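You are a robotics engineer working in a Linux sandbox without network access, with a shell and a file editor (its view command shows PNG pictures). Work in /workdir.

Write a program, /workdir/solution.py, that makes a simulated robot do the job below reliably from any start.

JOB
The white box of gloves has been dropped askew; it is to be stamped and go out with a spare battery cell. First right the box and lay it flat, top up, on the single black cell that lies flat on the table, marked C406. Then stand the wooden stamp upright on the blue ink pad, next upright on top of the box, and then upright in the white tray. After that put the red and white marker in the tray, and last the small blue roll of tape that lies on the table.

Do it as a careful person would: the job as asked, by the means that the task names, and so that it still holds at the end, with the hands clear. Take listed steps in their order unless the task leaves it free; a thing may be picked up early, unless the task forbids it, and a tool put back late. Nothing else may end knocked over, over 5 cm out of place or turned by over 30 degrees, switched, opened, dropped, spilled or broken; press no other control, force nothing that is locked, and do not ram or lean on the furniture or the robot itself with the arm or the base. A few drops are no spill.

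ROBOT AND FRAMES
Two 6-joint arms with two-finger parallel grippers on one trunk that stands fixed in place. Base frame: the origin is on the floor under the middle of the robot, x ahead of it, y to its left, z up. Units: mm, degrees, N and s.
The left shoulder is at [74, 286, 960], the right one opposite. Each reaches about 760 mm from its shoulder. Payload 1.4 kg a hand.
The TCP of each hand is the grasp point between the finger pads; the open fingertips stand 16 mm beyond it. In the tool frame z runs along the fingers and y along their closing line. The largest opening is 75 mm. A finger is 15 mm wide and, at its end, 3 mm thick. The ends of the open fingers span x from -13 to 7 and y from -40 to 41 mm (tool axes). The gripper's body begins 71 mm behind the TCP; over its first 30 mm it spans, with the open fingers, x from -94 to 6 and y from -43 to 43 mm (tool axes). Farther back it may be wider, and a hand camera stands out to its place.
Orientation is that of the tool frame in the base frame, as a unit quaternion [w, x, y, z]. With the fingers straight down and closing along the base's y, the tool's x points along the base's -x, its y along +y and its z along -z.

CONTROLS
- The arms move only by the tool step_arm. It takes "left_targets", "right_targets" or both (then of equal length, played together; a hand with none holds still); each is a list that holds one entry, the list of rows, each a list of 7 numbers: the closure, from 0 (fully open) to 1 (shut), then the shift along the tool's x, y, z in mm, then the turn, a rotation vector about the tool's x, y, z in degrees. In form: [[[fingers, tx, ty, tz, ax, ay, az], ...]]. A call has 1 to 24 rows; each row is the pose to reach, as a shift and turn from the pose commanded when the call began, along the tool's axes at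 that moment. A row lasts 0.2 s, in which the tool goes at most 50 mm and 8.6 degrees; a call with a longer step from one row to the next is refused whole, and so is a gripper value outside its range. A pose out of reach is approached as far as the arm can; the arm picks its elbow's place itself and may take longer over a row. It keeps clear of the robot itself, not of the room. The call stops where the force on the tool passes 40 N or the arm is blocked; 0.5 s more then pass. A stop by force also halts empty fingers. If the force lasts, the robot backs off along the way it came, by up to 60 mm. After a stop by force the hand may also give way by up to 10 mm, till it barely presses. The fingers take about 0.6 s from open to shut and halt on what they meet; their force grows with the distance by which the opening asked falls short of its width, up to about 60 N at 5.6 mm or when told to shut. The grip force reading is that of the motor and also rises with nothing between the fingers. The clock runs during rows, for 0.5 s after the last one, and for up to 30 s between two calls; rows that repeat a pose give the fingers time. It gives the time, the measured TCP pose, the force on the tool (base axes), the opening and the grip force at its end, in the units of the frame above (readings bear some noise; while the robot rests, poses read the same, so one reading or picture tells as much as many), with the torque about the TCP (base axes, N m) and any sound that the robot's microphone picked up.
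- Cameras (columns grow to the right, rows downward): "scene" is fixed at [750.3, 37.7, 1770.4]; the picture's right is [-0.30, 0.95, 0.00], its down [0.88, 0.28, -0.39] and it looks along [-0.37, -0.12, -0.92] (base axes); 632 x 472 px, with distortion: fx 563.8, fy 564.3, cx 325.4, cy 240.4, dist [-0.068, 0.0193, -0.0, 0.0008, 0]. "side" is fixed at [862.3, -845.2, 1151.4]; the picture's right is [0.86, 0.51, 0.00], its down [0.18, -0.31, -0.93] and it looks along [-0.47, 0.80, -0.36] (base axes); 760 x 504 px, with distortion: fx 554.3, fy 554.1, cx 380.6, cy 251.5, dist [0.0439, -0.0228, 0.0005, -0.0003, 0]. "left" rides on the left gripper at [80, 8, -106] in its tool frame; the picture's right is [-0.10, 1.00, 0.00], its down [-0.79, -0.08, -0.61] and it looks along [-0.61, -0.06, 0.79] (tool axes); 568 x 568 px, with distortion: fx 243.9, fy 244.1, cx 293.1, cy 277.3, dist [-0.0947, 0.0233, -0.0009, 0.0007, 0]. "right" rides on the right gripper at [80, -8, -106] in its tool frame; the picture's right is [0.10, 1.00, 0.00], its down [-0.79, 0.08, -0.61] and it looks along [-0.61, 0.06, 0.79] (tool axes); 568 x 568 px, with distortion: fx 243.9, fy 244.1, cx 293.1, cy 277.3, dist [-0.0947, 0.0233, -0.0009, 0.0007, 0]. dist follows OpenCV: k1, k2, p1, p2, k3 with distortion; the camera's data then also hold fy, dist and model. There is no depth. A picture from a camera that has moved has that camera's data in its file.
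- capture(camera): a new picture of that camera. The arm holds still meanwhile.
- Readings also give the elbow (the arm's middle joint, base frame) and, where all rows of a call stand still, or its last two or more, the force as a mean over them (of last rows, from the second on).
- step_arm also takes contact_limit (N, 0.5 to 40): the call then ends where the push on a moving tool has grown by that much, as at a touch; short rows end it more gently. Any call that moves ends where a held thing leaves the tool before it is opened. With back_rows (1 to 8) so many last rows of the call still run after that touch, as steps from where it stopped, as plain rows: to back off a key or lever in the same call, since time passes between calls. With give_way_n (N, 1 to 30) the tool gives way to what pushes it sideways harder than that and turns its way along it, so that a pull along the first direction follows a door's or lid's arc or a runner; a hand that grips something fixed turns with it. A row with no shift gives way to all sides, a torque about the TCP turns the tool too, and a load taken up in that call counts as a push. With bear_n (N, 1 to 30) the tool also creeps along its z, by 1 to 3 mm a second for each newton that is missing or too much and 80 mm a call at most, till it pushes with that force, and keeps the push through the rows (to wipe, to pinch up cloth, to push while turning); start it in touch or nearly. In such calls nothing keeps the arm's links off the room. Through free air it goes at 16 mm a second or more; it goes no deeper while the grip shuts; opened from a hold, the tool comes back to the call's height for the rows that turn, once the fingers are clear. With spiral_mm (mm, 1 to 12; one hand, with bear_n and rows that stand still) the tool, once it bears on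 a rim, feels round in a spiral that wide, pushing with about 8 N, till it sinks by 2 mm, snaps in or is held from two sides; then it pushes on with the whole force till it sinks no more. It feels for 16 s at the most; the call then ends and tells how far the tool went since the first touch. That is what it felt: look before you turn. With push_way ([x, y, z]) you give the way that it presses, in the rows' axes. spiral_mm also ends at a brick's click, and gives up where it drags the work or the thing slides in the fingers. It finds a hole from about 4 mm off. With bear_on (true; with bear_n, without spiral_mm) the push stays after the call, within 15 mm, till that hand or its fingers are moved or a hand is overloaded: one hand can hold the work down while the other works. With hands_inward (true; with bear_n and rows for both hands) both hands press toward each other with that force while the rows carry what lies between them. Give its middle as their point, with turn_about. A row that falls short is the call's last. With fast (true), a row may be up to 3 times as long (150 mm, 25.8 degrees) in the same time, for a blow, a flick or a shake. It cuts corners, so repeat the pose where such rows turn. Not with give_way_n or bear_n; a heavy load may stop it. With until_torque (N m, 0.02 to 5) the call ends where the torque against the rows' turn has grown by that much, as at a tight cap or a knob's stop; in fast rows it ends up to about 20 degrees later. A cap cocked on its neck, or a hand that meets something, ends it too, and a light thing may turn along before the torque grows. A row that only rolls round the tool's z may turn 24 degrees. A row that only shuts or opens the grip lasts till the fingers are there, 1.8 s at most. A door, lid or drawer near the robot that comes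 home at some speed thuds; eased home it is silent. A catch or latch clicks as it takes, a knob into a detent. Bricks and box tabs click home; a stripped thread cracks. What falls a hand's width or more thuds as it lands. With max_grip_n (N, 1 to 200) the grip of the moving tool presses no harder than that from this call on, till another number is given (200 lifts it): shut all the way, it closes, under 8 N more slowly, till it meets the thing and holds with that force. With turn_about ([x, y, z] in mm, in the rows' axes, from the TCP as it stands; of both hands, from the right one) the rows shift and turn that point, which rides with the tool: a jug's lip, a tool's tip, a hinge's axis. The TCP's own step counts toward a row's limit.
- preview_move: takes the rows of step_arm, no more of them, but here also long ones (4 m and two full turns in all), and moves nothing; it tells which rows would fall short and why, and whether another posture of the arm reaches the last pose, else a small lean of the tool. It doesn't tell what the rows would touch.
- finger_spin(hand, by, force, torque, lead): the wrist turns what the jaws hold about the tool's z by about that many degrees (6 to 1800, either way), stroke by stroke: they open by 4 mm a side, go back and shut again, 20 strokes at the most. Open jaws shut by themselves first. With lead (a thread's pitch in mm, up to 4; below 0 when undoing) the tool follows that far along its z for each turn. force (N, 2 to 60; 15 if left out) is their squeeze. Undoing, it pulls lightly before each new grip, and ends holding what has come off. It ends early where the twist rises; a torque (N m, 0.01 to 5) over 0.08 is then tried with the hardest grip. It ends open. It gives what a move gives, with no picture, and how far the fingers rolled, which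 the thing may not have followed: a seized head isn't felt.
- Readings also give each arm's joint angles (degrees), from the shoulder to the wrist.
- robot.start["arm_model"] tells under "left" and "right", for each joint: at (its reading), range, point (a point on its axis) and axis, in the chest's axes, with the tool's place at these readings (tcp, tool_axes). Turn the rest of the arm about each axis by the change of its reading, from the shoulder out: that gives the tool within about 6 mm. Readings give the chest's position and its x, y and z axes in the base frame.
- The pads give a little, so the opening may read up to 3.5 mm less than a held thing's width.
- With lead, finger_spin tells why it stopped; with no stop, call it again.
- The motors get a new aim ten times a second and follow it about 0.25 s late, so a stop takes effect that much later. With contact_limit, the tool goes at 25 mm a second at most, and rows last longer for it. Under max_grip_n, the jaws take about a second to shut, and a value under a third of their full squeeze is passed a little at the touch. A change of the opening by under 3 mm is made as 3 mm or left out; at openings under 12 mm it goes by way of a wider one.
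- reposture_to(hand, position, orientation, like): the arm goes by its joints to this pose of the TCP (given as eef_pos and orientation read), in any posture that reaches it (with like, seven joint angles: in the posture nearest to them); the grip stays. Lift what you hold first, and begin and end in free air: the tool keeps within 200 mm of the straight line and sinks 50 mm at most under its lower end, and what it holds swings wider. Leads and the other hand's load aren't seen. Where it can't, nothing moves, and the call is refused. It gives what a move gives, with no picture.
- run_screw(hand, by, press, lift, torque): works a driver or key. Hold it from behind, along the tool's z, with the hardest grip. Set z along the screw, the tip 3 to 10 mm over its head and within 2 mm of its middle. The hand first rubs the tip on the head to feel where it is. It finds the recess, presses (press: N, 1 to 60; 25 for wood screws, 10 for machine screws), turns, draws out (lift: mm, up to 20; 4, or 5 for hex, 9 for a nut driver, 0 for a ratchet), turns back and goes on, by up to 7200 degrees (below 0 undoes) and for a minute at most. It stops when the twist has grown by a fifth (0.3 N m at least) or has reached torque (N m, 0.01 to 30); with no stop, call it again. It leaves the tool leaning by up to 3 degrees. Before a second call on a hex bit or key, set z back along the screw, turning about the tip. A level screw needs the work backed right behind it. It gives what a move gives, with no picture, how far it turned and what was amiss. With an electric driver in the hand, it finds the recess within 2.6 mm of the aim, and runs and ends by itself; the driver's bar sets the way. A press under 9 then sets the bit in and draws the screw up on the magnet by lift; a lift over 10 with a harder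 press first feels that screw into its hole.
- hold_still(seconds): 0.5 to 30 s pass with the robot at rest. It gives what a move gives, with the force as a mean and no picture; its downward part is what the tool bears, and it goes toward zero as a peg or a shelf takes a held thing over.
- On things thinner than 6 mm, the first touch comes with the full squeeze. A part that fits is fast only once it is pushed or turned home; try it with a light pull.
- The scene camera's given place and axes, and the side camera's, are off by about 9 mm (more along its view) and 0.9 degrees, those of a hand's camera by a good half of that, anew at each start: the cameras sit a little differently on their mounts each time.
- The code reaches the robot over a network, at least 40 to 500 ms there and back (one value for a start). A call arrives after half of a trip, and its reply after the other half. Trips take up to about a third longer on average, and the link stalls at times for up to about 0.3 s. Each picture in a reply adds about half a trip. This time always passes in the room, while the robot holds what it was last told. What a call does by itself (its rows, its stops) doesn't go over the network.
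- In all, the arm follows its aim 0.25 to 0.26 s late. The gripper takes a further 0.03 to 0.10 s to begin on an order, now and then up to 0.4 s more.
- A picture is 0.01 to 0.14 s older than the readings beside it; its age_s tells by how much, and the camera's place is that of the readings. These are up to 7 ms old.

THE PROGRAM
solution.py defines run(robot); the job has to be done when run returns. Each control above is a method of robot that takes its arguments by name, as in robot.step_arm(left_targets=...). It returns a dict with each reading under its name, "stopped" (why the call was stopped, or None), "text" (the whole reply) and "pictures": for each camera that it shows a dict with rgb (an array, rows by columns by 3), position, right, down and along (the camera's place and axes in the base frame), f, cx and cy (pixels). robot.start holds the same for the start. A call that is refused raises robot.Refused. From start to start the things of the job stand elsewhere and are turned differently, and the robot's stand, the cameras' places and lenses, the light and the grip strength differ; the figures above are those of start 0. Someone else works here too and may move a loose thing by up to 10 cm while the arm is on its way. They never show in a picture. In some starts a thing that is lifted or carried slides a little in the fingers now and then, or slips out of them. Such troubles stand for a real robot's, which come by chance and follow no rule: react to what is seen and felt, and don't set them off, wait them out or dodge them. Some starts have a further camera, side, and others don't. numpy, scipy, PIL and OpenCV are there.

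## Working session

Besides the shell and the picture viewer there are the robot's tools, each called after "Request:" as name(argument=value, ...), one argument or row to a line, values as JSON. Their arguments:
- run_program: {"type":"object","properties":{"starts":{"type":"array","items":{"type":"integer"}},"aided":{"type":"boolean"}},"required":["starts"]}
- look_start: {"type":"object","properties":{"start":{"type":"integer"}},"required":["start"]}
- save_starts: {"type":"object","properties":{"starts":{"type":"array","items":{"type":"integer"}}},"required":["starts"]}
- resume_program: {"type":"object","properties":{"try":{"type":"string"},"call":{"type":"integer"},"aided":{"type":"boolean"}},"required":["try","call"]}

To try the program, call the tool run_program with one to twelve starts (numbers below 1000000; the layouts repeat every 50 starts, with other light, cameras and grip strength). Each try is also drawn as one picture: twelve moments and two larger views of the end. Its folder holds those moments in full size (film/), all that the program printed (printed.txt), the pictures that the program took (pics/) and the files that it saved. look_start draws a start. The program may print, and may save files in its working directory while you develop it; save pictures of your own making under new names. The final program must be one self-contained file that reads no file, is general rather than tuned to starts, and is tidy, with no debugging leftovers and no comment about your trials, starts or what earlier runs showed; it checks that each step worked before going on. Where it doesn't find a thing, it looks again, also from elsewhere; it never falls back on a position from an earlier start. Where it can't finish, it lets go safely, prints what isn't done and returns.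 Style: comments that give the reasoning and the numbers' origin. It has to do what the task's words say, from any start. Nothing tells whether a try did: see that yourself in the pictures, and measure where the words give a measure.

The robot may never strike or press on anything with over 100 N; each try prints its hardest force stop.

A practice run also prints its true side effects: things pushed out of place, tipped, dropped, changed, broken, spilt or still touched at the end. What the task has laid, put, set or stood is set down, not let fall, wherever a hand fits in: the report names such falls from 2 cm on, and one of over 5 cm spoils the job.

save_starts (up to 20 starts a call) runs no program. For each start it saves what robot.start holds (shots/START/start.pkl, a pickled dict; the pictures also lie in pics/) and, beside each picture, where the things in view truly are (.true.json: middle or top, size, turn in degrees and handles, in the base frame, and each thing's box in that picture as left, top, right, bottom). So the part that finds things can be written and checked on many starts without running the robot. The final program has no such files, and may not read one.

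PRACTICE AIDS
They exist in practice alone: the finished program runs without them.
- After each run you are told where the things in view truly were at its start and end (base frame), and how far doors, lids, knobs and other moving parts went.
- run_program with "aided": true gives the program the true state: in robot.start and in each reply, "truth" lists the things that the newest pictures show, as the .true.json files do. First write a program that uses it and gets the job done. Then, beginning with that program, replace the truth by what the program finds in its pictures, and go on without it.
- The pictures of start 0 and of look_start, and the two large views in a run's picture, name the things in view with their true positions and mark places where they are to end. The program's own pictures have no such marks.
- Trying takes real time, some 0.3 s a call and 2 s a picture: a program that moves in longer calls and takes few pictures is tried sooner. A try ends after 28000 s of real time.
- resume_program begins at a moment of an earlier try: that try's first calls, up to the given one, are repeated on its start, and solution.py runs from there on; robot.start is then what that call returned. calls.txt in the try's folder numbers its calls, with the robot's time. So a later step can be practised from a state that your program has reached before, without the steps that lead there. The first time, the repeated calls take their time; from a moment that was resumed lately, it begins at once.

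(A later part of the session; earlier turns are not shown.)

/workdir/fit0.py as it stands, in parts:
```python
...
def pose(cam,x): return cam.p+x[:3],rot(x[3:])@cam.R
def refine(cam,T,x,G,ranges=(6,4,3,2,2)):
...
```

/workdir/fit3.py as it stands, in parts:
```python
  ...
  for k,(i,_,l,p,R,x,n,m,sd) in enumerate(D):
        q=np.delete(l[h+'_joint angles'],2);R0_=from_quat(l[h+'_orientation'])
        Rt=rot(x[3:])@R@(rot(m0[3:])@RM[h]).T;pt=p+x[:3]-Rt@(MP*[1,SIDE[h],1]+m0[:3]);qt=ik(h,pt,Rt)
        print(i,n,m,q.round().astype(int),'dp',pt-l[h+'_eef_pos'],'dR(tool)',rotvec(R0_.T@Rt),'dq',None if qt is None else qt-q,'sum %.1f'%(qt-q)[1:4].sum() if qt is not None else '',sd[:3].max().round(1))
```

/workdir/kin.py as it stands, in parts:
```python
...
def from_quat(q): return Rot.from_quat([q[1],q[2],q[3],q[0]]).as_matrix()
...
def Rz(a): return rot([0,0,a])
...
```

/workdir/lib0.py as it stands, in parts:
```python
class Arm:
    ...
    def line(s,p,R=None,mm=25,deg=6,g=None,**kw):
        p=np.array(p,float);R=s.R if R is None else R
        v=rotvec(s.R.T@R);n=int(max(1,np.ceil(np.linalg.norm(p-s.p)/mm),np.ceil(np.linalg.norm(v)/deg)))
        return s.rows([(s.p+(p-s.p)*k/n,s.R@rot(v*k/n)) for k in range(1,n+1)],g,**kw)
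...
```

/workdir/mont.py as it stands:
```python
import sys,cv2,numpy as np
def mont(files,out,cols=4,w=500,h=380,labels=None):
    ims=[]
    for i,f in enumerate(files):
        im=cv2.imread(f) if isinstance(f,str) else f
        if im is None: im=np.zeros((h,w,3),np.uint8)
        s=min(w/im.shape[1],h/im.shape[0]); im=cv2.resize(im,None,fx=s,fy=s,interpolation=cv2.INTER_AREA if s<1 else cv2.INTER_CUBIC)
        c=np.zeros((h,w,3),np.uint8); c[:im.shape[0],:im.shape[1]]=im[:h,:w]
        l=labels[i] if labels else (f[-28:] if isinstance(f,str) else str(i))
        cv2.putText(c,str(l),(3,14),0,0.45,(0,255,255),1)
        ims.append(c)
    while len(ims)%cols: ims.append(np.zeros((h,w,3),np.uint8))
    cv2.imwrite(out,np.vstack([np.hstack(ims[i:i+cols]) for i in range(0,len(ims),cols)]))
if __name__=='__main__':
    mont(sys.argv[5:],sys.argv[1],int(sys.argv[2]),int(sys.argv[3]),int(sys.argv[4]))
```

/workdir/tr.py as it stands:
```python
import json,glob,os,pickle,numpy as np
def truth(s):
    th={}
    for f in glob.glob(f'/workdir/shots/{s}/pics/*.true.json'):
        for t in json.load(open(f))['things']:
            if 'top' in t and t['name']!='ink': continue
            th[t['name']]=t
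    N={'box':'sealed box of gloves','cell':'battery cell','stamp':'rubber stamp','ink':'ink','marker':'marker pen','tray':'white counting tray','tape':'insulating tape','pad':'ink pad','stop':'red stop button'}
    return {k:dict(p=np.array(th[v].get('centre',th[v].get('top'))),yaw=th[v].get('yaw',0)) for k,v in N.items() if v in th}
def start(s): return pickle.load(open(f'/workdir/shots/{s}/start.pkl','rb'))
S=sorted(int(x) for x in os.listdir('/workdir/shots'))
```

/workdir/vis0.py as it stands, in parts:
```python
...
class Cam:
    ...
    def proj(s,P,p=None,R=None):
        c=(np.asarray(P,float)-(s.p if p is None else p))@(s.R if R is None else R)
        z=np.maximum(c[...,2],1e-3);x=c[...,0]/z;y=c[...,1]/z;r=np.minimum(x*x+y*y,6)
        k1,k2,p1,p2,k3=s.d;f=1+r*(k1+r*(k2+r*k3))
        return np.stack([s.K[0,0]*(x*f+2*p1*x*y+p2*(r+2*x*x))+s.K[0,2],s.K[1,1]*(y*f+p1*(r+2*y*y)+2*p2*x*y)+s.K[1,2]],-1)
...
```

View /workdir/v/a.png

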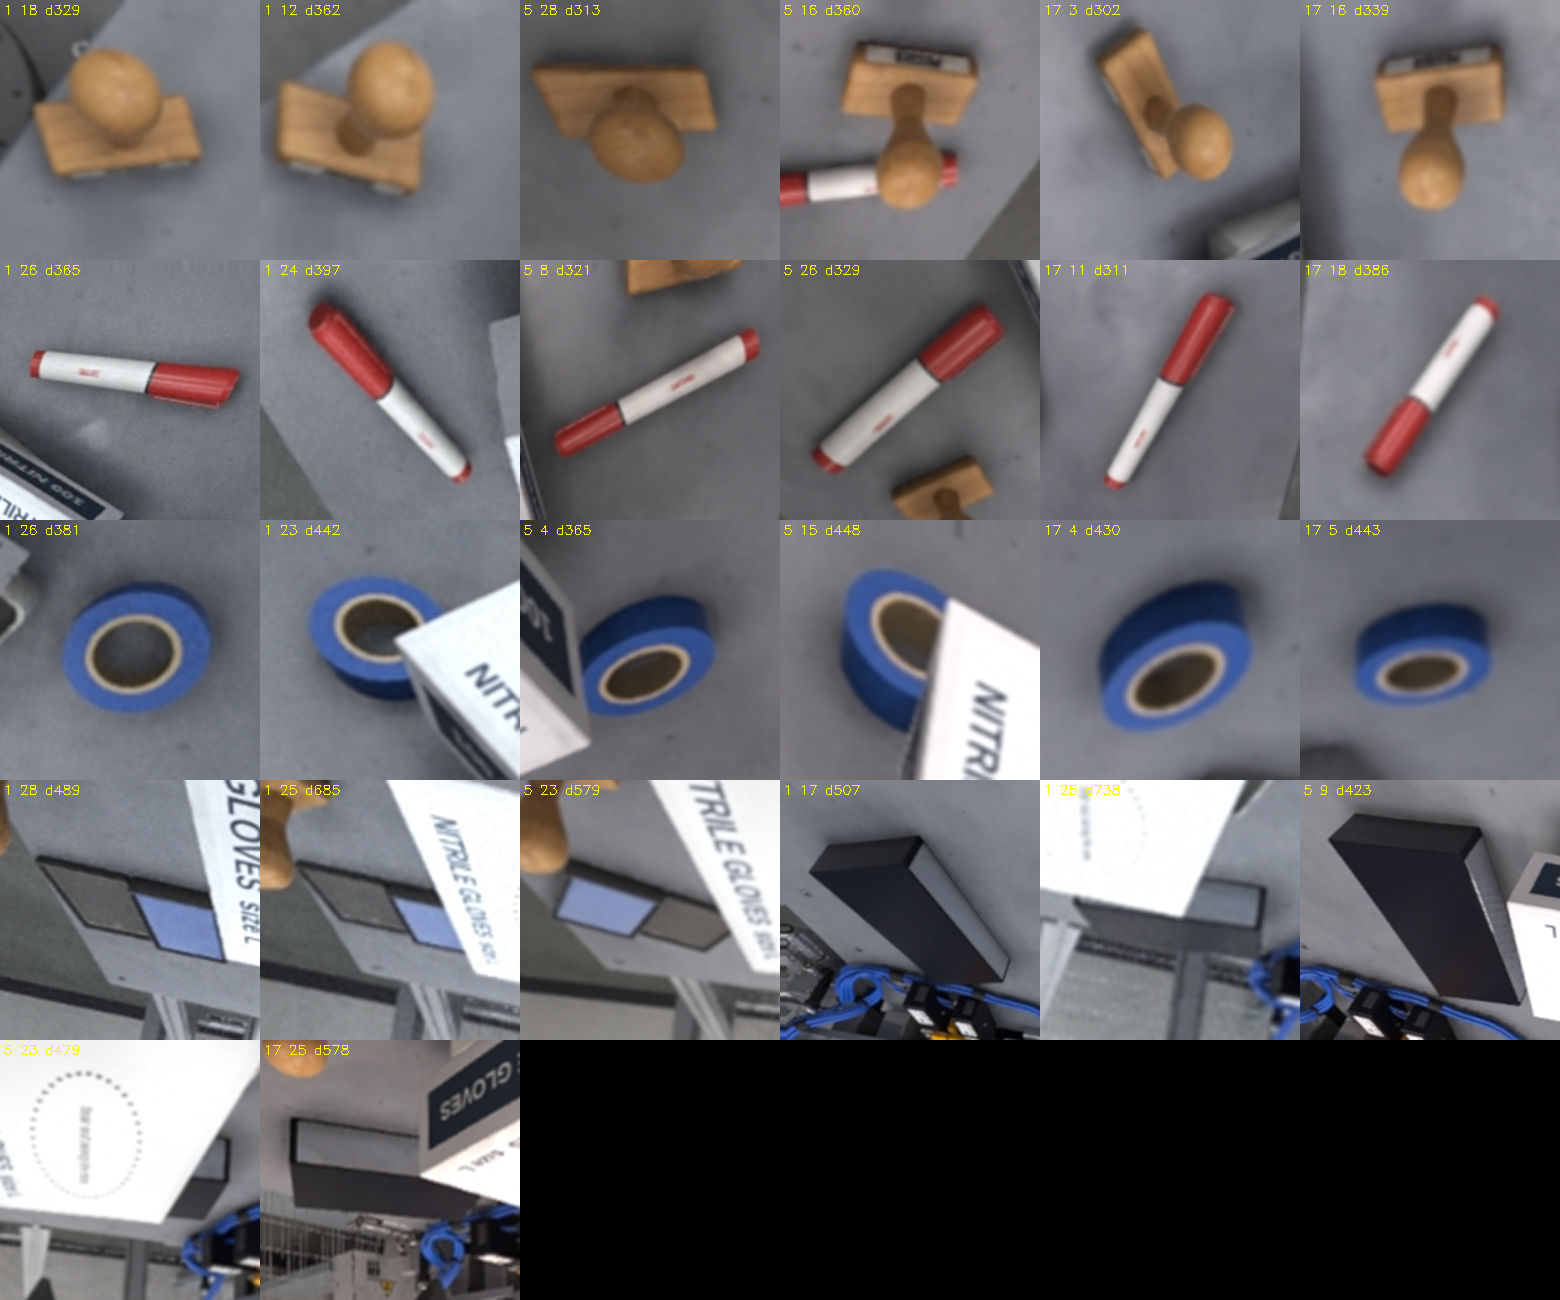

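```bash
cd /workdir; cat > prof.py <<'E'
from fit0 import *
from mont import mont
from tr import *
ims=[];lab=[]
# stamp from the side cameras: vertical plane through its axis, facing the camera
c=[]
for s in S:
    st=start(s)
    if 'side' not in st['pictures']: continue
    cam=Cam(st['pictures']['side']);T=truth(s);d=T['stamp']['p']-cam.p
    c.append((np.linalg.norm(d)/cam.K[0,0],s,np.degrees(np.arcsin(-d[2]/np.linalg.norm(d)))))
def rect(cam,o,ex,ey,n,k):
    g=(np.arange(n)-n/2)/k;P=o+g[None,:,None]*ex+g[:,None,None]*ey;u=cam.proj(P).astype('f4')
    im=cv2.remap(cam.rgb[...,::-1].copy(),u[...,0],u[...,1],cv2.INTER_CUBIC)
    for v in range(-100,101,10):
        a=int(n/2+v*k);cv2.line(im,(a,0),(a,12 if v else 30),(0,255,0));cv2.line(im,(0,a),(12 if v else 30,a),(0,255,0))
    return im
for r,s,el in sorted(c)[:4]:
    cam=Cam(start(s)['pictures']['side']);T=truth(s);d=T['stamp']['p']-cam.p;ex=np.cross(d,[0,0,1]);ex/=np.linalg.norm(ex)
    ims.append(rect(cam,T['stamp']['p'],ex,np.array([0,0,-1.]),390,3));lab.append(f'{s} {r:.1f} el{el:.0f}')
F=pickle.load(open('fit0.pkl','rb'))
def cam_of(s,i):
    T,pics=pickle.load(open(f'runs/004_start{s}/pics.pkl','rb'));h,r,l=pics[i];cam=Cam(r['pictures'][h]);cam.p,cam.R=pose(cam,F[s,i][4]);return cam,T
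for s,i,n,z,k in((5,26,'marker',729,2.4),(1,26,'marker',729,2.4),(1,26,'tape',739,4),(5,16,'stamp',737,4)):
    cam,T=cam_of(s,i);R=Rz(T[n]['yaw']);ims.append(rect(cam,T[n]['p']*[1,1,0]+[0,0,z],R[:,0],-R[:,1],390,k));lab.append(n)
for s in (0,3):
    cam=Cam(start(s)['pictures']['scene']);T=truth(s);R=Rz(T['pad']['yaw']);ims.append(rect(cam,T['pad']['p']+[0,0,6],R[:,0],-R[:,1],390,2));lab.append('pad');print(R.T@(T['ink']['p']-T['pad']['p']))
    R=Rz(T['tray']['yaw']);ims.append(rect(cam,T['tray']['p']+[0,0,20],R[:,0],-R[:,1],390,1.4));lab.append('tray')
mont(ims,'v/a.png',4,390,390,lab)
E
python3 prof.py; python3 -c "
import json
for t in json.load(open('/workdir/shots/0/pics/000_scene.true.json'))['things']: print(str(t)[:260])"
```

```text
[ -0.14902264 -36.12447636   6.        ]
[ -0.37156106 -36.01196943   6.        ]
{'name': 'sealed box of gloves', 'centre': [549.0, -46.0, 793.0], 'size': [214.0, 122.0, 66.0], 'yaw': -83.0, 'tilt': 0, 'foot_top_z': [760.0, 826.0], 'box': [253, 293, 389, 390]}
{'name': 'battery cell', 'centre': [612.0, -326.0, 742.0], 'size': [182.0, 122.0, 45.0], 'yaw': -161.0, 'tilt': 0, 'foot_top_z': [720.0, 765.0], 'box': [130, 285, 206, 388]}
{'name': 'rubber stamp', 'centre': [383.0, -89.0, 759.0], 'size': [62.0, 32.0, 78.0], 'yaw': 21.0, 'tilt': 0, 'foot_top_z': [720.0, 798.0], 'handles': [[383.0, -89.0, 781.0]], 'box': [318, 245, 335, 279]}
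{'name': 'ink', 'top': [421.0, -192.0, 734.0], 'size': [96.0, 58.0], 'yaw': -175.0}
{'name': 'marker pen', 'centre': [358.0, -4.0, 729.0], 'size': [135.0, 20.0, 18.0], 'yaw': 0.0, 'tilt': 0, 'foot_top_z': [720.0, 738.0], 'box': [358, 232, 384, 297]}
{'name': 'white counting tray', 'centre': [570.0, -27.0, 740.0], 'size': [200.0, 150.0, 40.0], 'yaw': -90.0, 'tilt': 0, 'foot_top_z': [720.0, 760.0], 'box': [264, 334, 392, 419]}
{'name': 'insulating tape', 'centre': [376.0, 223.0, 729.0], 'size': [62.0, 62.0, 19.0], 'yaw': 172.0, 'tilt': 0, 'foot_top_z': [720.0, 739.0], 'box': [465, 286, 500, 321]}
{'name': 'ink pad', 'centre': [424.0, -228.0, 728.0], 'size': [110.0, 144.0, 16.0], 'yaw': -175.0, 'tilt': 0, 'foot_top_z': [720.0, 736.0], 'box': [210, 231, 295, 296]}
```

View /workdir/v/a.png

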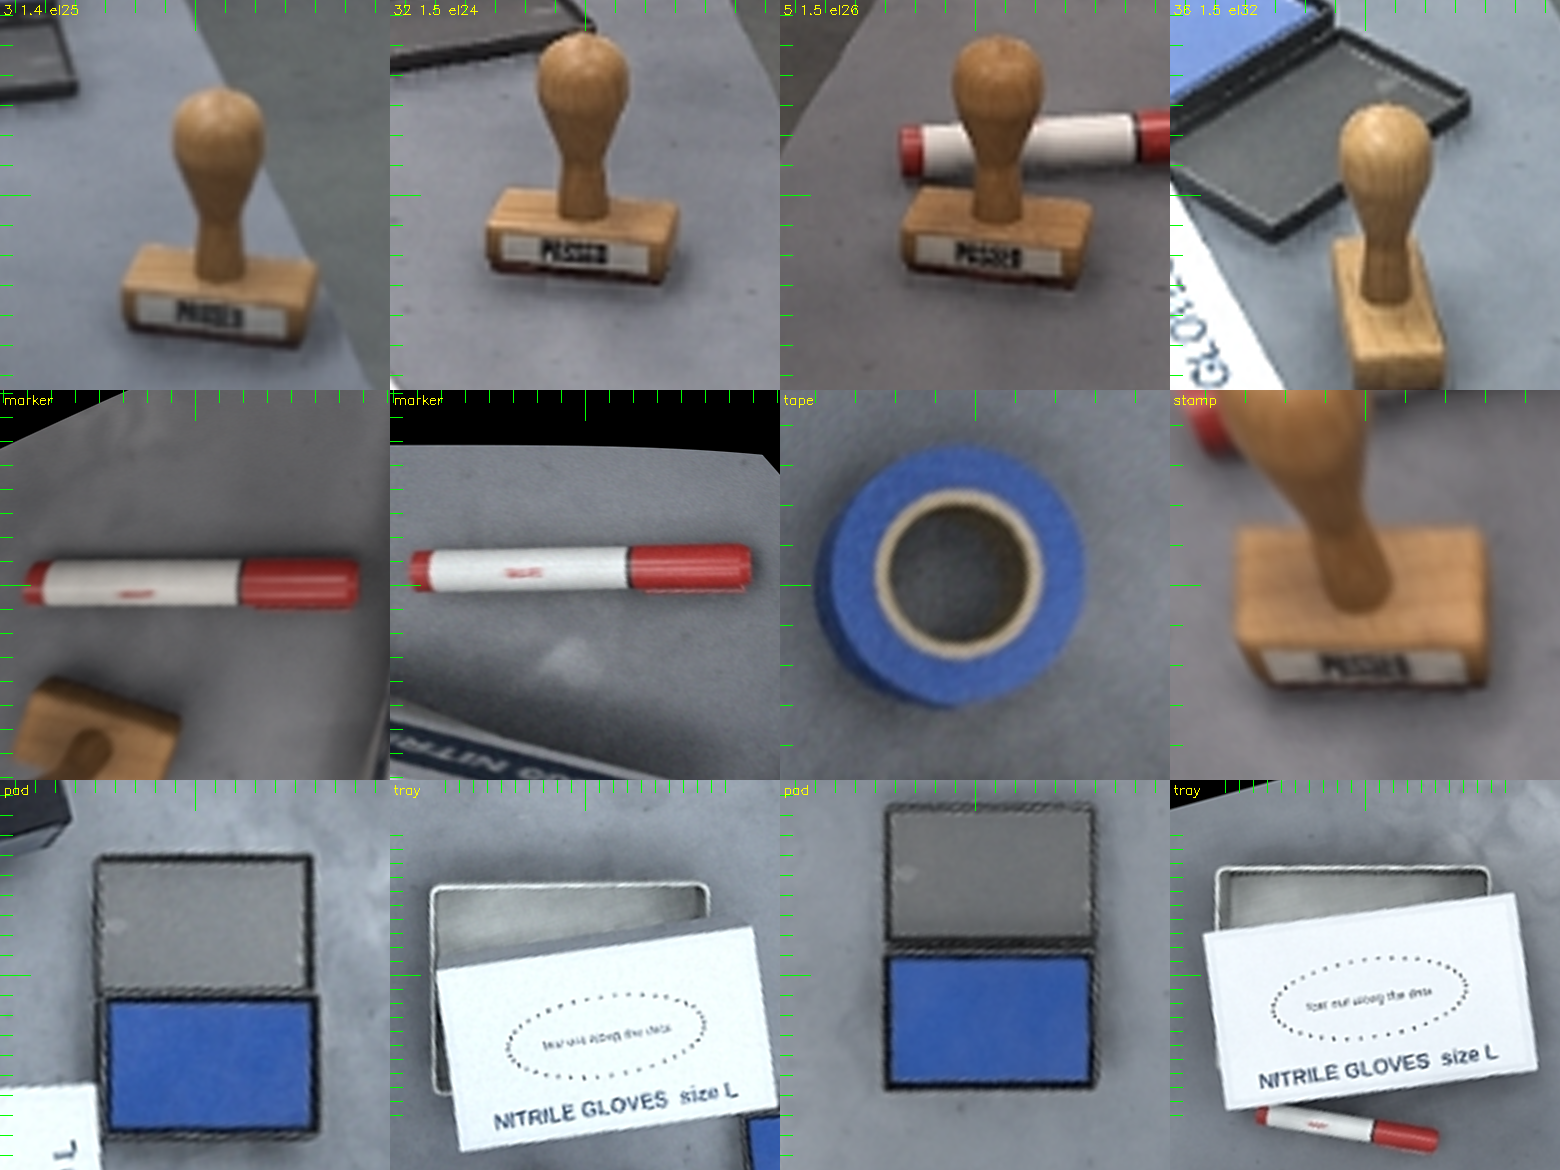

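```bash
cd /workdir; cat > ob.py <<'E'
from fit0 import *
from mont import mont
from tr import *
rows=[]
for s in S:
    T=truth(s);st=start(s);c=st['pictures']['scene']['position']
    if 'stop' in T: rows.append((s,*T['stop']['p'][:2],*(T['tape']['p']-T['stop']['p'])[:2],*(T['tray']['p']-T['stop']['p'])[:2],*(T['cell']['p']-T['stop']['p'])[:2],*c))
A=np.array(rows);np.set_printoptions(precision=0,suppress=True,linewidth=200)
print(len(A),A.min(0),A.max(0),sep='\n')
a=A[np.argsort(np.hypot(A[:,3],A[:,4]))[:3]];print(a)
b=A[np.argsort(-A[:,7])[:2]];print(b)
c=A[np.argsort(-A[:,6])[:1]];print(c)
ims=[];lab=[]
for r in np.vstack([a,b,c]):
    s=int(r[0]);cam=Cam(start(s)['pictures']['scene']);k=2.
    X,Y=np.mgrid[0:1000:k,-650:750:k];u=cam.proj(np.stack([X,Y,X*0+760],-1)).astype('f4')
    im=cv2.remap(cam.rgb[...,::-1].copy(),u[...,0],u[...,1],cv2.INTER_CUBIC)
    for x in range(0,1000,100):
        for y in range(-600,750,100): cv2.circle(im,(int((y+650)/k),int(x/k)),1,(0,255,0) if y else (0,0,255),-1)
    ims.append(im);lab.append(s)
mont(ims,'v/a.png',2,700,500,lab)
E
python3 ob.py
```

```text
27
[   1.  551.  318. -257. -176.  -99. -365.  -11. -677.  443. -402. 1735.]
[  39.  651.  419.  -55.  122.   15. -152.  126. -457.  763.  502. 2170.]
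[[  28.  551.  368.  -97.   22.  -31. -152.   -8. -528.  582.   36. 1811.]
 [  21.  601.  319.  -87.   60.  -31. -184.   77. -488.  702.   92. 1798.]
 [   4.  601.  318. -100.   41.  -31. -177.    7. -490.  453.  176. 2170.]]
[[   7.  601.  368. -227. -176.   15. -268.  126. -549.  763. -402. 2062.]
 [  11.  601.  368. -250.  -46.  -31. -325.   94. -610.  596.   73. 1865.]]
[[  28.  551.  368.  -97.   22.  -31. -152.   -8. -528.  582.   36. 1811.]]
```

View /workdir/v/a.png

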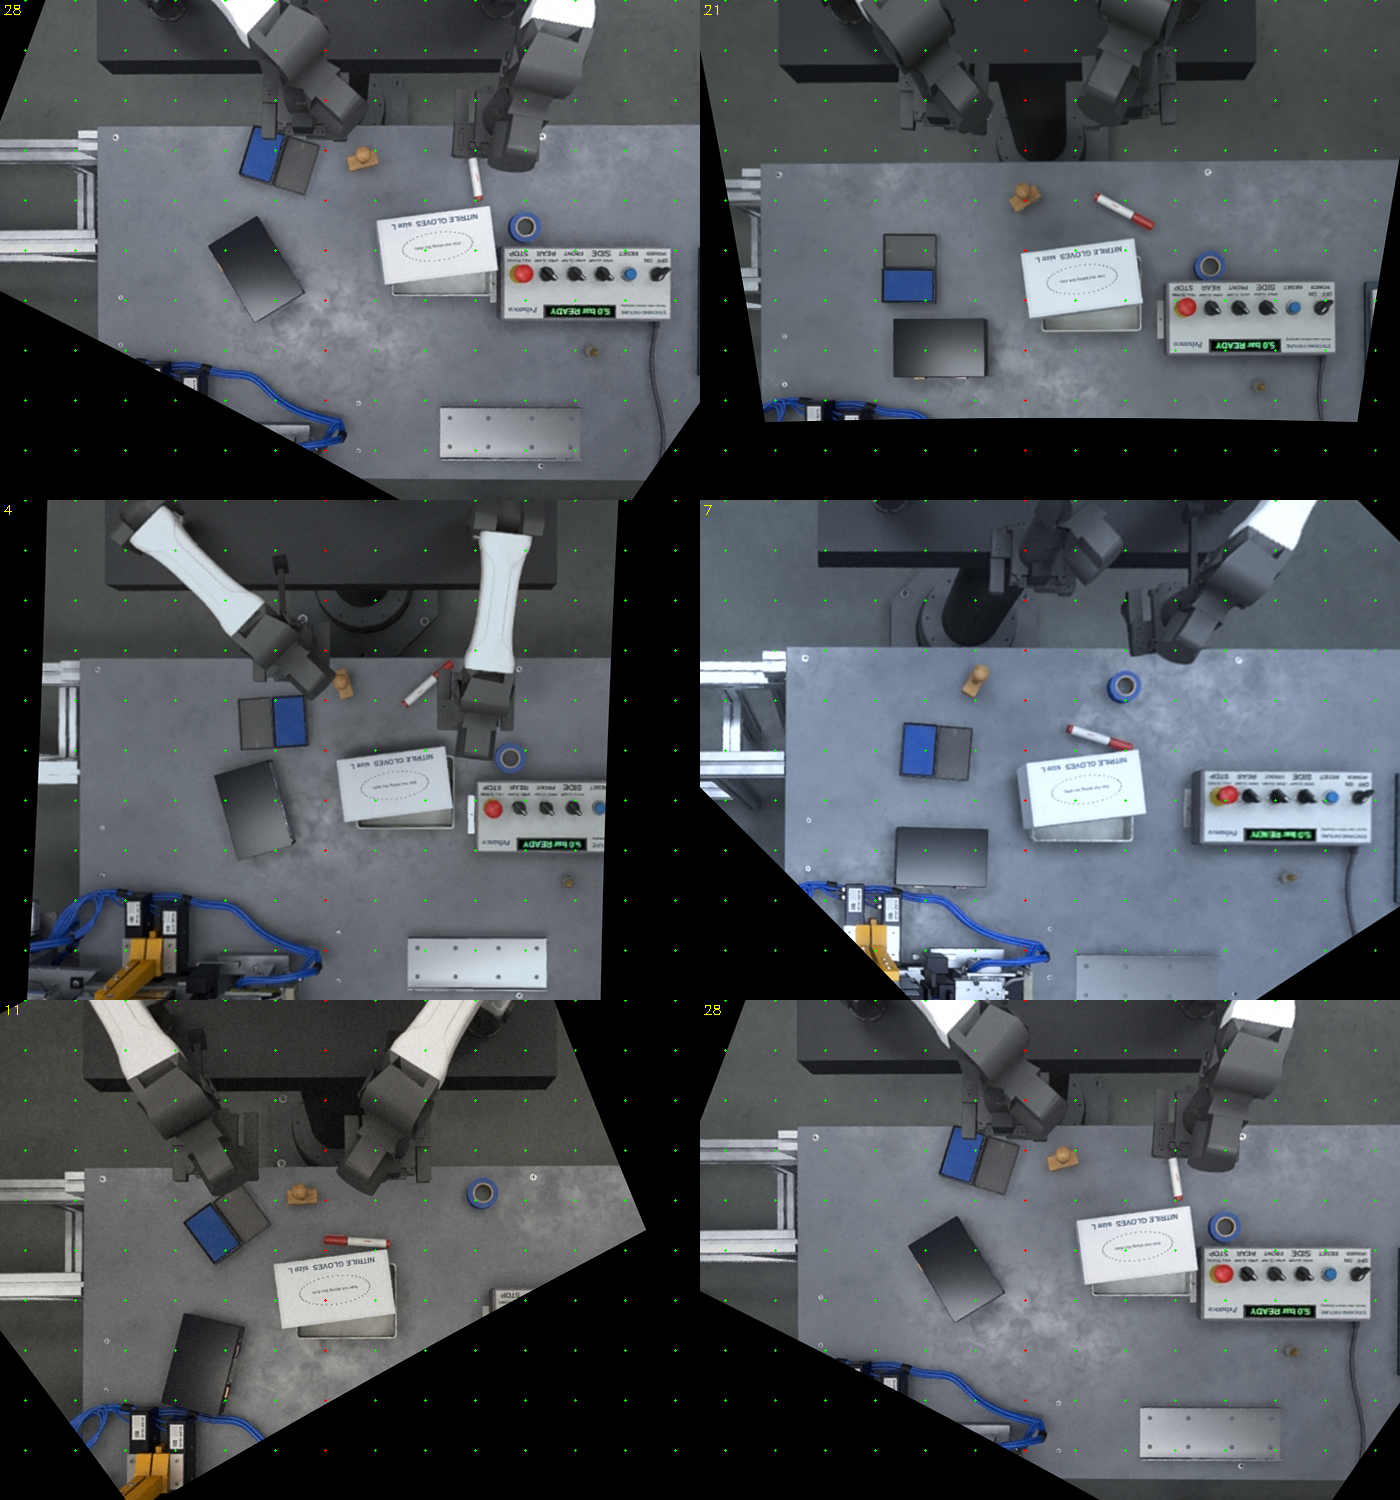

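```bash
cd /workdir; cat > sweep.py <<'E'
from fit0 import *
import fit0
from mont import mont
from tr import *
cams=[]
for s in S:
    T=truth(s);st=start(s)
    if 'stop' not in T: continue
    cam=Cam(st['pictures']['scene']);G=cv2.GaussianBlur(cam.rgb.astype('f4'),(0,0),.7)
    best=None
    for a in(-.8,0,.8):
      for b in(-.8,0,.8):
        x,n,m,sd=refine(cam,T,np.array([0,0,0,a,b,0.]),G,(6,3,2))
        if best is None or n>best[1]: best=(x,n,m)
    if best[1]<.45*best[2]: continue
    cam.p,cam.R=pose(cam,best[0]);cams.append((cam,T['stop']['p']*[1,1,0]))
print(len(cams))
def sweep(x0,x1,y0,y1,k,rel):
    X,Y=np.mgrid[x0:x1:k,y0:y1:k];Z=np.arange(720,1000,6.);C=[];M=[]
    for z in Z:
        V=[]
        for cam,o in cams:
            u=cam.proj(np.stack([X,Y,X*0+z],-1)+o*rel).astype('f4');im=cam.rgb.astype('f4');im=im/np.median(im[200:330,200:450].reshape(-1,3),0)
            V.append(cv2.remap(im,u[...,0],u[...,1],cv2.INTER_LINEAR,borderValue=(np.nan,)*3))
        V=np.array(V);m=np.nanmedian(V,0);d=np.nanmean(np.minimum(np.abs(V-m).sum(-1),.8),0);d[np.isfinite(V[...,0]).sum(0)<4]=9
        C.append(cv2.blur(np.nan_to_num(d,nan=9).astype('f4'),(3,3)));M.append(m)
    i=np.argmin(C,0);col=np.take_along_axis(np.array(M),i[None,...,None],0)[0]
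    col=np.uint8(np.clip(np.nan_to_num(col)[...,::-1]*110,0,255));h=cv2.applyColorMap(np.uint8(np.clip((Z[i]-720)/200*255,0,255)),cv2.COLORMAP_JET)
    return col,h,Z[i],X,Y
import warnings;warnings.simplefilter('ignore')
a=sweep(-100,400,-900,350,4.,1)
pickle.dump(a,open('sweep.pkl','wb'))
ims=[]
for im in a[:2]:
    im=cv2.resize(im,None,fx=4,fy=4,interpolation=cv2.INTER_NEAREST)
    for x in range(-100,400,100):
        for y in range(-900,350,100): cv2.circle(im,(y+900,x+100),3,(255,255,255) if x and y else (255,0,255),-1)
    ims.append(im)
cv2.imwrite('v/a.png',np.vstack(ims))
E
time python3 sweep.py
```

```text
27
real	0m19.768s
user	0m19.224s
sys	0m0.732s
```

View /workdir/v/a.png

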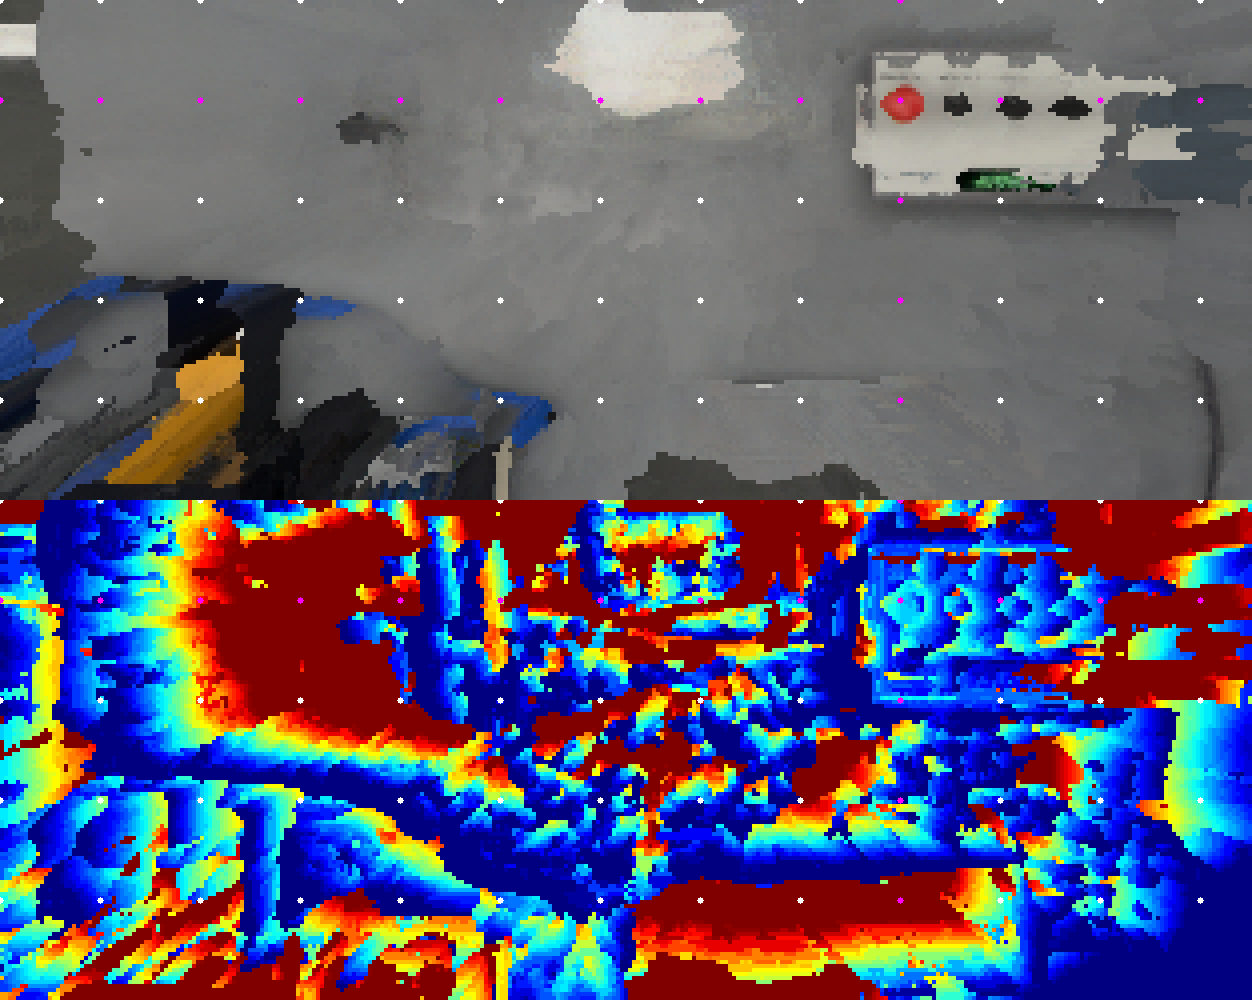

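```bash
mkdir -p /workdir/src; cd /workdir/src; cat > p1_geo.py <<'E'
"""Lays the box of gloves on the cell, stamps it, and clears the stamp, marker and tape into the tray.

The things are known by shape and colour, and their outlines are fitted to the pictures.
One Kalman filter holds their poses together with the errors of the cameras and of the arms'
readings, so every picture also teaches where the fingers truly are.  Grasps, set-downs and
ways are chosen by trying many of them against a model of the hand and of the table's things.

Units are mm and degrees.  A pose is a 4 x 4 matrix; most functions take whole arrays of them.
"""
import itertools

import cv2
import numpy as np
from scipy.spatial import ConvexHull
from scipy.spatial.transform import Rotation

X, Y, Z = np.eye(3)


# ---------------------------------------------------------------- poses

def shift(p):
    p = np.asarray(p, float)
    T = np.zeros(p.shape[:-1] + (4, 4)) + np.eye(4)
    T[..., :3, 3] = p
    return T


def turn(axis, degrees=1.):
    """The turn by the rotation vector axis * degrees (Rodrigues' formula)."""
    v = np.radians(np.asarray(axis, float) * np.asarray(degrees, float)[..., None])
    a = np.linalg.norm(v, axis=-1)[..., None, None] / np.pi
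    K = np.cross(np.eye(3), v[..., None, :])
    T = shift(0 * v)
    T[..., :3, :3] += np.sinc(a) * K + np.sinc(a / 2) ** 2 / 2 * (K @ K)
    return T


def inverse(T):
    out = shift(-(T[..., None, :3, 3] @ T[..., :3, :3])[..., 0, :])
    out[..., :3, :3] = np.swapaxes(T[..., :3, :3], -1, -2)
    return out


def carry(T, points):
    """Points given in the frame T, in T's parent frame."""
    return points @ np.swapaxes(T[..., :3, :3], -1, -2) + T[..., None, :3, 3]


def nudge(T, step):
    """T shifted by step[:3] and turned about its own origin by step[3:], both in the parent's axes."""
    step = np.asarray(step, float)
    out = turn(step[..., 3:]) @ T
    out[..., :3, 3] = T[..., :3, 3] + step[..., :3]
    return out


def between(A, B):
    """The step for which nudge(A, step) is B."""
    return np.r_[B[:3, 3] - A[:3, 3], Rotation.from_matrix(B[:3, :3] @ A[:3, :3].T).as_rotvec(degrees=True)]


def length(v):
    return np.linalg.norm(v, axis=-1)


def unit(v):
    return v / np.maximum(length(v), 1e-9)[..., None]


def grid(*axes):
    """Every combination of the axes' values, one in a row."""
    return np.array(list(itertools.product(*axes)), float)


def heading(T):
    return np.degrees(np.arctan2(T[..., 1, 0], T[..., 0, 0]))


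def lean(T):
    """The angle between the frame's z and the vertical."""
    return np.degrees(np.arccos(np.clip(T[..., 2, 2], -1, 1)))


# ---------------------------------------------------------------- the arms

# The links and joint ranges are those of robot.start["arm_model"]; the left arm mirrors the right.
SIDE = {'right': 1, 'left': -1}
UPPER_ARM, FOREARM, WRIST_LINK = 264., np.hypot(245, 60), 74.
ELBOW_OFFSET = np.degrees(np.arctan2(60, 245))
TCP_FROM_WRIST = np.array([44., 0, 166.3])
JOINT_MIN = np.array([-148., -88, 2, -88, 2, -118])
JOINT_MAX = np.array([173., 118, 175, 88, 178, 118])
AHEAD = turn(Y, 90)     # fingers pointing ahead, closing along y, camera below


def arm_base(side):
    return np.array([60., -300. * side, 960.])


def forward(side, q):
    """The tool's pose at joint angles q, and the shoulder, elbow and two wrist points."""
    q = np.moveaxis(np.asarray(q, float), -1, 0)
    swivel = turn(Z, side * q[0])
    points = [arm_base(side) + 20 * swivel[..., :3, 0]]
    for link, angle in ((UPPER_ARM, q[1]), (FOREARM, q[1] + q[2] - ELBOW_OFFSET), (WRIST_LINK, q[1] + q[2] + q[3])):
        angle = np.radians(angle)[..., None]
        points.append(points[-1] + link * (swivel[..., :3, 0] * np.sin(angle) + Z * np.cos(angle)))
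    wrist = swivel @ turn(Y, q[1] + q[2] + q[3] - 90) @ turn(Z, side * (90 - q[4])) @ turn(X, side * q[5])
    return shift(points[-1]) @ wrist @ AHEAD @ shift(TCP_FROM_WRIST), points


def joints_for(side, T):
    """The joint angles for the tool pose T; a pose too far away comes out with the elbow straight."""
    wrist = T[..., :3, 3] - T[..., :3, :3] @ TCP_FROM_WRIST - arm_base(side)
    swivel = np.degrees(np.arctan2(wrist[..., 1], wrist[..., 0]))
    M = turn(Z, -swivel) @ T @ AHEAD.T
    pitch = np.arctan2(-M[..., 2, 0], M[..., 0, 0])
    out = length(wrist[..., :2]) - 20 - WRIST_LINK * np.cos(pitch)
    up = wrist[..., 2] + WRIST_LINK * np.sin(pitch)
    bend = np.arccos(np.clip((out ** 2 + up ** 2 - UPPER_ARM ** 2 - FOREARM ** 2) / (2 * UPPER_ARM * FOREARM), -1, 1))
    shoulder = np.degrees(np.arctan2(out, up) - np.arctan2(FOREARM * np.sin(bend), UPPER_ARM + FOREARM * np.cos(bend)))
    elbow = np.degrees(bend) + ELBOW_OFFSET
    yaw = np.degrees(np.arcsin(np.clip(M[..., 1, 0], -1, 1)))
    roll = np.degrees(np.arctan2(-M[..., 1, 2], M[..., 1, 1]))
    return np.stack([side * swivel, shoulder, elbow, np.degrees(pitch) + 90 - shoulder - elbow,
                     90 - side * yaw, side * roll], -1)


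def joint_room(q):
    """Degrees to the nearest joint limit.  The last 14 degrees of elbow bend give only 4 mm of
    reach, so they don't count, and the rest counts half."""
    return np.minimum(np.minimum(q - JOINT_MIN, JOINT_MAX - q).min(-1), (q[..., 2] - ELBOW_OFFSET - 14) / 2)


def tool_pose(hand, reply):
    """The TCP's pose as a reply reads it."""
    T = shift(reply[hand + '_eef_pos'])
    T[:3, :3] = Rotation.from_quat(np.roll(reply[hand + '_orientation'], -1)).as_matrix()
    return T


# A finger is a pointed plate with a straight edge at x = 8.  Rows: z, the x of its slanting edge,
# its thickness; measured in the hand cameras' pictures.
FINGER = np.array([[16.5, 5, 1], [13.8, 2.5, 1.8], [10.3, -.2, 2.4], [-.4, -14.5, 4.2], [-13, -25.5, 6.4],
                   [-32, -42, 14.5], [-41, -51, 18.5], [-52, -80, 23.3], [-58, -94, 23.5], [-70, -94, 24]])


def _finger_points():
    points = []
    for z in np.r_[16.5, 12:-71:-8.2]:
        edge, thick = (np.interp(-z, -FINGER[:, 0], FINGER[:, k]) for k in (1, 2))
        for x in np.linspace(edge, 8, int((8 - edge) / 18) + 2):
            points += [(x, 0, z), (x, thick, z)]
    return np.array(points)


FINGER_POINTS = _finger_points()


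def arm_balls(side, q):
    """Balls (centres, radii) that cover the gripper's body, its motor and camera, the wrist and the arm."""
    T, (shoulder, elbow, wrist, last) = forward(side, q)
    body = np.vstack([np.c_[grid((-80, -56, -32, -8), (-29, 0, 29), [-86]), np.full(12, 17)],
                      [(-44, 0, z, 32) for z in (-112, -135, -158, -180)],
                      [(x, -8 * side, -118, 9) for x in (0, 16, 32, 48, 64)], [(88, -8 * side, -116, 19)]])
    across = turn(Z, side * np.asarray(q)[..., 0])[..., :3, 1]
    motor = np.cross(unit(last - wrist), across)      # the wrist's yaw motor stands out this way
    arm = [last + 62 * motor, (last + wrist) / 2 + 20 * motor, wrist]
    arm += [a + (b - a) * k for a, b in ((wrist, elbow), (elbow, shoulder)) for k in np.arange(1, 7) / 6]
    return np.concatenate([carry(T, body[:, :3]), np.stack(arm, -2)], -2), np.r_[body[:, 3], np.full(len(arm), 39)]


# ---------------------------------------------------------------- shapes

WOOD, RED, BLUE, LIGHT, DARK, ANY = range(6)     # what sets an outline's inside off from its outside


def cuboid(xs, ys, zs):
    return grid(xs, ys, zs)


def lathe(profile, sides=16):
    """Corner points of a round body about z; the profile lists (z, radius)."""
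    a = np.arange(sides) * 2 * np.pi / sides
    return np.vstack([np.c_[r * np.cos(a), r * np.sin(a), np.full(sides, z)] for z, r in profile])


class Solid:
    """A convex body: the planes that bound it and a ball around it."""

    def __init__(self, corners):
        self.corners = np.asarray(corners, float)
        self.planes = np.unique(ConvexHull(self.corners).equations.round(4), axis=0)
        self.middle = (self.corners.min(0) + self.corners.max(0)) / 2
        self.radius = length(self.corners - self.middle).max()

    def distance(self, points):
        """Signed distance; near corners it errs on the short, safe side."""
        return (points @ self.planes[:, :3].T + self.planes[:, 3]).max(-1)

    def entry(self, eye, points):
        """At which fraction of the way from the eye to each point the ray enters (inf: it misses)."""
        height = self.planes[:, :3] @ eye + self.planes[:, 3]
        sink = (eye - points) @ self.planes[:, :3].T
        t = height / np.where(abs(sink) < 1e-9, 1e-9, sink)
        enter, leave = np.where(sink > -1e-9, t, 0).max(1), np.where(sink > -1e-9, np.inf, t).min(1)
        return np.where(enter < leave, enter, np.inf)


def outline(corners, tone, face=None):
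    """Samples, at most 5 mm apart, along the edges of a convex body.

    A sample shows when exactly one of the two planes beside it faces the camera, that is on the
    silhouette.  With a face (given by its normal) only that face's edges are taken, and they show
    whenever it does.  Columns: point, direction, a point inside, both planes, length, tone.
    """
    corners = np.asarray(corners, float)
    hull = ConvexHull(corners)
    rows = []
    for i, k in np.ndindex(hull.neighbors.shape):
        j = hull.neighbors[i, k]
        one, other = hull.equations[i], hull.equations[j]
        if one[:3] @ other[:3] > .9999 or (j < i if face is None else one[:3] @ face < .99):
            continue
        inside = corners.mean(0)
        if face is not None:
            other = np.array([0, 0, 0, -1.])
            inside = inside - one[:3] * (one[:3] @ inside + one[3])
        a, b = corners[np.delete(hull.simplices[i], k)]
        n = int(np.ceil(length(b - a) / 5))
        rows += [np.r_[a + (b - a) * (m + .5) / n, unit(b - a), inside, one, other, length(b - a) / n, tone]
                 for m in range(n)]
    return np.array(rows)


class Shape:
    """A kind of thing: solids to keep clear of, and outlines to look for.  Its origin is the middle of its foot.

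    plain: all of one colour, so that no edge shows where it overlaps itself.
    period: the turn about the vertical after which it looks the same.
    """

    def __init__(self, solids, outlines, period=180, plain=False):
        self.solids = [Solid(s) for s in solids]
        self.corners = np.vstack(solids)
        self.edges = np.vstack(outlines)
        self.period, self.plain = period, plain


def _shapes():
    """The sizes are the things' own, taken from close pictures."""
    box = cuboid((-107, 107), (-61, 61), (0, 66))
    cell = cuboid((-91, 91), (-61, 61), (0, 45))
    tray = cuboid((-100, 100), (-75, 75), (0, 40))
    walls = [cuboid((-100, 100), (s * 70, s * 75), (0, 40)) for s in (-1, 1)]
    walls += [cuboid((s * 95, s * 100), (-75, 75), (0, 40)) for s in (-1, 1)]
    # The pad's origin is under the ink; its open lid lies flat on the +y side.
    ink, case, lid = (cuboid((-49, 49), (-30, 30), (0, 14)), cuboid((-55, 55), (-36, 36), (0, 16)),
                      cuboid((-55, 55), (36, 108), (0, 8)))
    foot, neck = cuboid((-31, 31), (-16, 16), (1, 21)), lathe([(21, 8.3), (38, 7)], 8)
    knob = lathe([(38, 7), (56, 13.6), (63, 15), (69, 13.8), (74.5, 9.6), (77.7, 3)], 14)
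    cap, barrel, plug = (carry(shift(9 * Z) @ turn(Y, 90), lathe([(a, r), (b, r)], 12))
                         for a, b, r in ((18.5, 67.5, 9.3), (-59, 17, 9), (-67.5, -59, 8)))
    tape, core = lathe([(0, 31), (19, 31)], 24), lathe([(0, 20.5), (19, 20.5)], 24)
    # The console is found by its red stop button, 70 mm above the table.
    button = lathe([(58, 20), (66, 19), (71, 10)])
    console = [cuboid((-50, 97), (-30, 320), (0, 44)), cuboid((-18, 70), (-47, -30), (0, 6)),
               lathe([(44, 23), (72, 23)], 8), cuboid((-20, 25), (35, 300), (44, 72))]
    # The cell fixture and its hoses are bolted to the same table, so they keep their place to the console.
    fixture = [cuboid((190, 600), (-1100, -530), (0, 85)), cuboid((240, 600), (-1100, -440), (0, 330)),
               cuboid((285, 600), (-440, -340), (0, 330))]
    return {
        'box': Shape([box], [outline(box, LIGHT, Z)] + [outline(box, ANY, n) for n in (X, -X, Y, -Y)]),
        'cell': Shape([cell], [outline(cell, DARK)]),
        'pad': Shape([case, lid], [outline(ink, BLUE, Z), outline(np.vstack([case, lid]), DARK)], 360),
        'stamp': Shape([foot, neck, knob], [outline(part, WOOD) for part in (foot, neck, knob)], plain=True),
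        'marker': Shape([cap, barrel, plug], [outline(cap, RED), outline(barrel, LIGHT), outline(plug, RED)], 360),
        'tape': Shape([tape], [outline(tape, BLUE), outline(core, WOOD, Z)], 1),
        'tray': Shape(walls, [outline(tray, LIGHT, Z)]),
        'console': Shape(console + fixture, [outline(button, RED), outline(console[0] + [0, 0, -2], LIGHT, Z)], 1),
    }


def _finger_shape(sign):
    """A finger, with its origin on its inner face level with the TCP; two parts, as its back is hollow."""
    parts = [np.array([(x, sign * y, z) for z, edge, thick in rows for x, y in ((8, 0), (8, thick), (edge, 0))])
             for rows in (FINGER[:5], FINGER[[4, 5, 6, 7]])]
    return Shape(parts, [outline(part, DARK) for part in parts], plain=True)


TABLE_Z = 720.
SHAPES = _shapes()
THINGS = list(SHAPES)
SHAPES.update({(hand, sign): _finger_shape(sign) for hand in SIDE for sign in (-1, 1)})
E
cd /workdir; cat > t1.py <<'E'
import sys,time,pickle;sys.path.insert(0,'src')
t=time.time()
from p1_geo import *
print(time.time()-t,{k:(len(s.edges),[len(x.planes) for x in s.solids]) for k,s in SHAPES.items()},len(FINGER_POINTS))
T,pics=pickle.load(open('runs/004_start1/pics.pkl','rb'))
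np.set_printoptions(precision=2,suppress=True,linewidth=200)
for h,r,l in pics[:-1:6]:
    q=np.delete(l[h+'_joint angles'],2);P=tool_pose(h,l)
    p=r['pictures'][h];C=shift(p['position']);C[:3,:3]=np.array([p['right'],p['down'],p['along']]).T
    print(between(forward(SIDE[h],q)[0],P),joints_for(SIDE[h],P)-q,(inverse(P)@C)[:3,3])
print({k:v for k,v in p.items() if k!='rgb'})
E
python3 t1.py
```

```text
0.5404493808746338 {'box': (520, [6]), 'cell': (284, [6]), 'pad': (304, [6, 6]), 'stamp': (454, [6, 10, 72]), 'marker': (408, [14, 14, 14]), 'tape': (240, [26]), 'tray': (140, [6, 6, 6, 6]), 'console': (360, [6, 6, 10, 6, 6, 6, 6]), ('right', -1): (155, [8, 6]), ('right', 1): (155, [8, 6]), ('left', -1): (155, [8, 6]), ('left', 1): (155, [8, 6])} 102
[-0.53  0.12 -0.41 -0.15  0.12  0.08] [ 0.06  0.03 -0.08  0.23  0.03 -0.06] [  79.25   -7.9  -106.42]
[ 0.2  -0.21 -0.12  0.07  0.03 -0.02] [-0.06 -0.03  0.07 -0.07 -0.07  0.02] [  79.42   -8.14 -106.83]
[ 0.19  0.19 -0.12  0.01  0.04  0.02] [ 0.03  0.09 -0.09  0.04 -0.01  0.01] [  79.81   -7.86 -107.19]
[ 0.1  -0.26  0.47  0.01 -0.07  0.1 ] [-0.04  0.02 -0.14  0.17 -0.04 -0.18] [  78.89   -7.85 -106.69]
[ 0.17 -0.16  0.15 -0.04 -0.11 -0.04] [ 0.01 -0.03  0.02 -0.06 -0.05 -0.05] [  76.76    7.9  -103.32]
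{'position': array([ 429.1,  367.1, 1014.1]), 'right': array([ 0.99, -0.09,  0.13]), 'down': array([-0.14, -0.14,  0.98]), 'along': array([-0.07, -0.99, -0.15]), 'f': 243.9, 'cx': 293.1, 'cy': 277.3, 'fy': 244.1, 'dist': array([-0.09,  0.02, -0.  ,  0.  ,  0.  ]), 'model': 'radial', 'age_s': 0.042}
```

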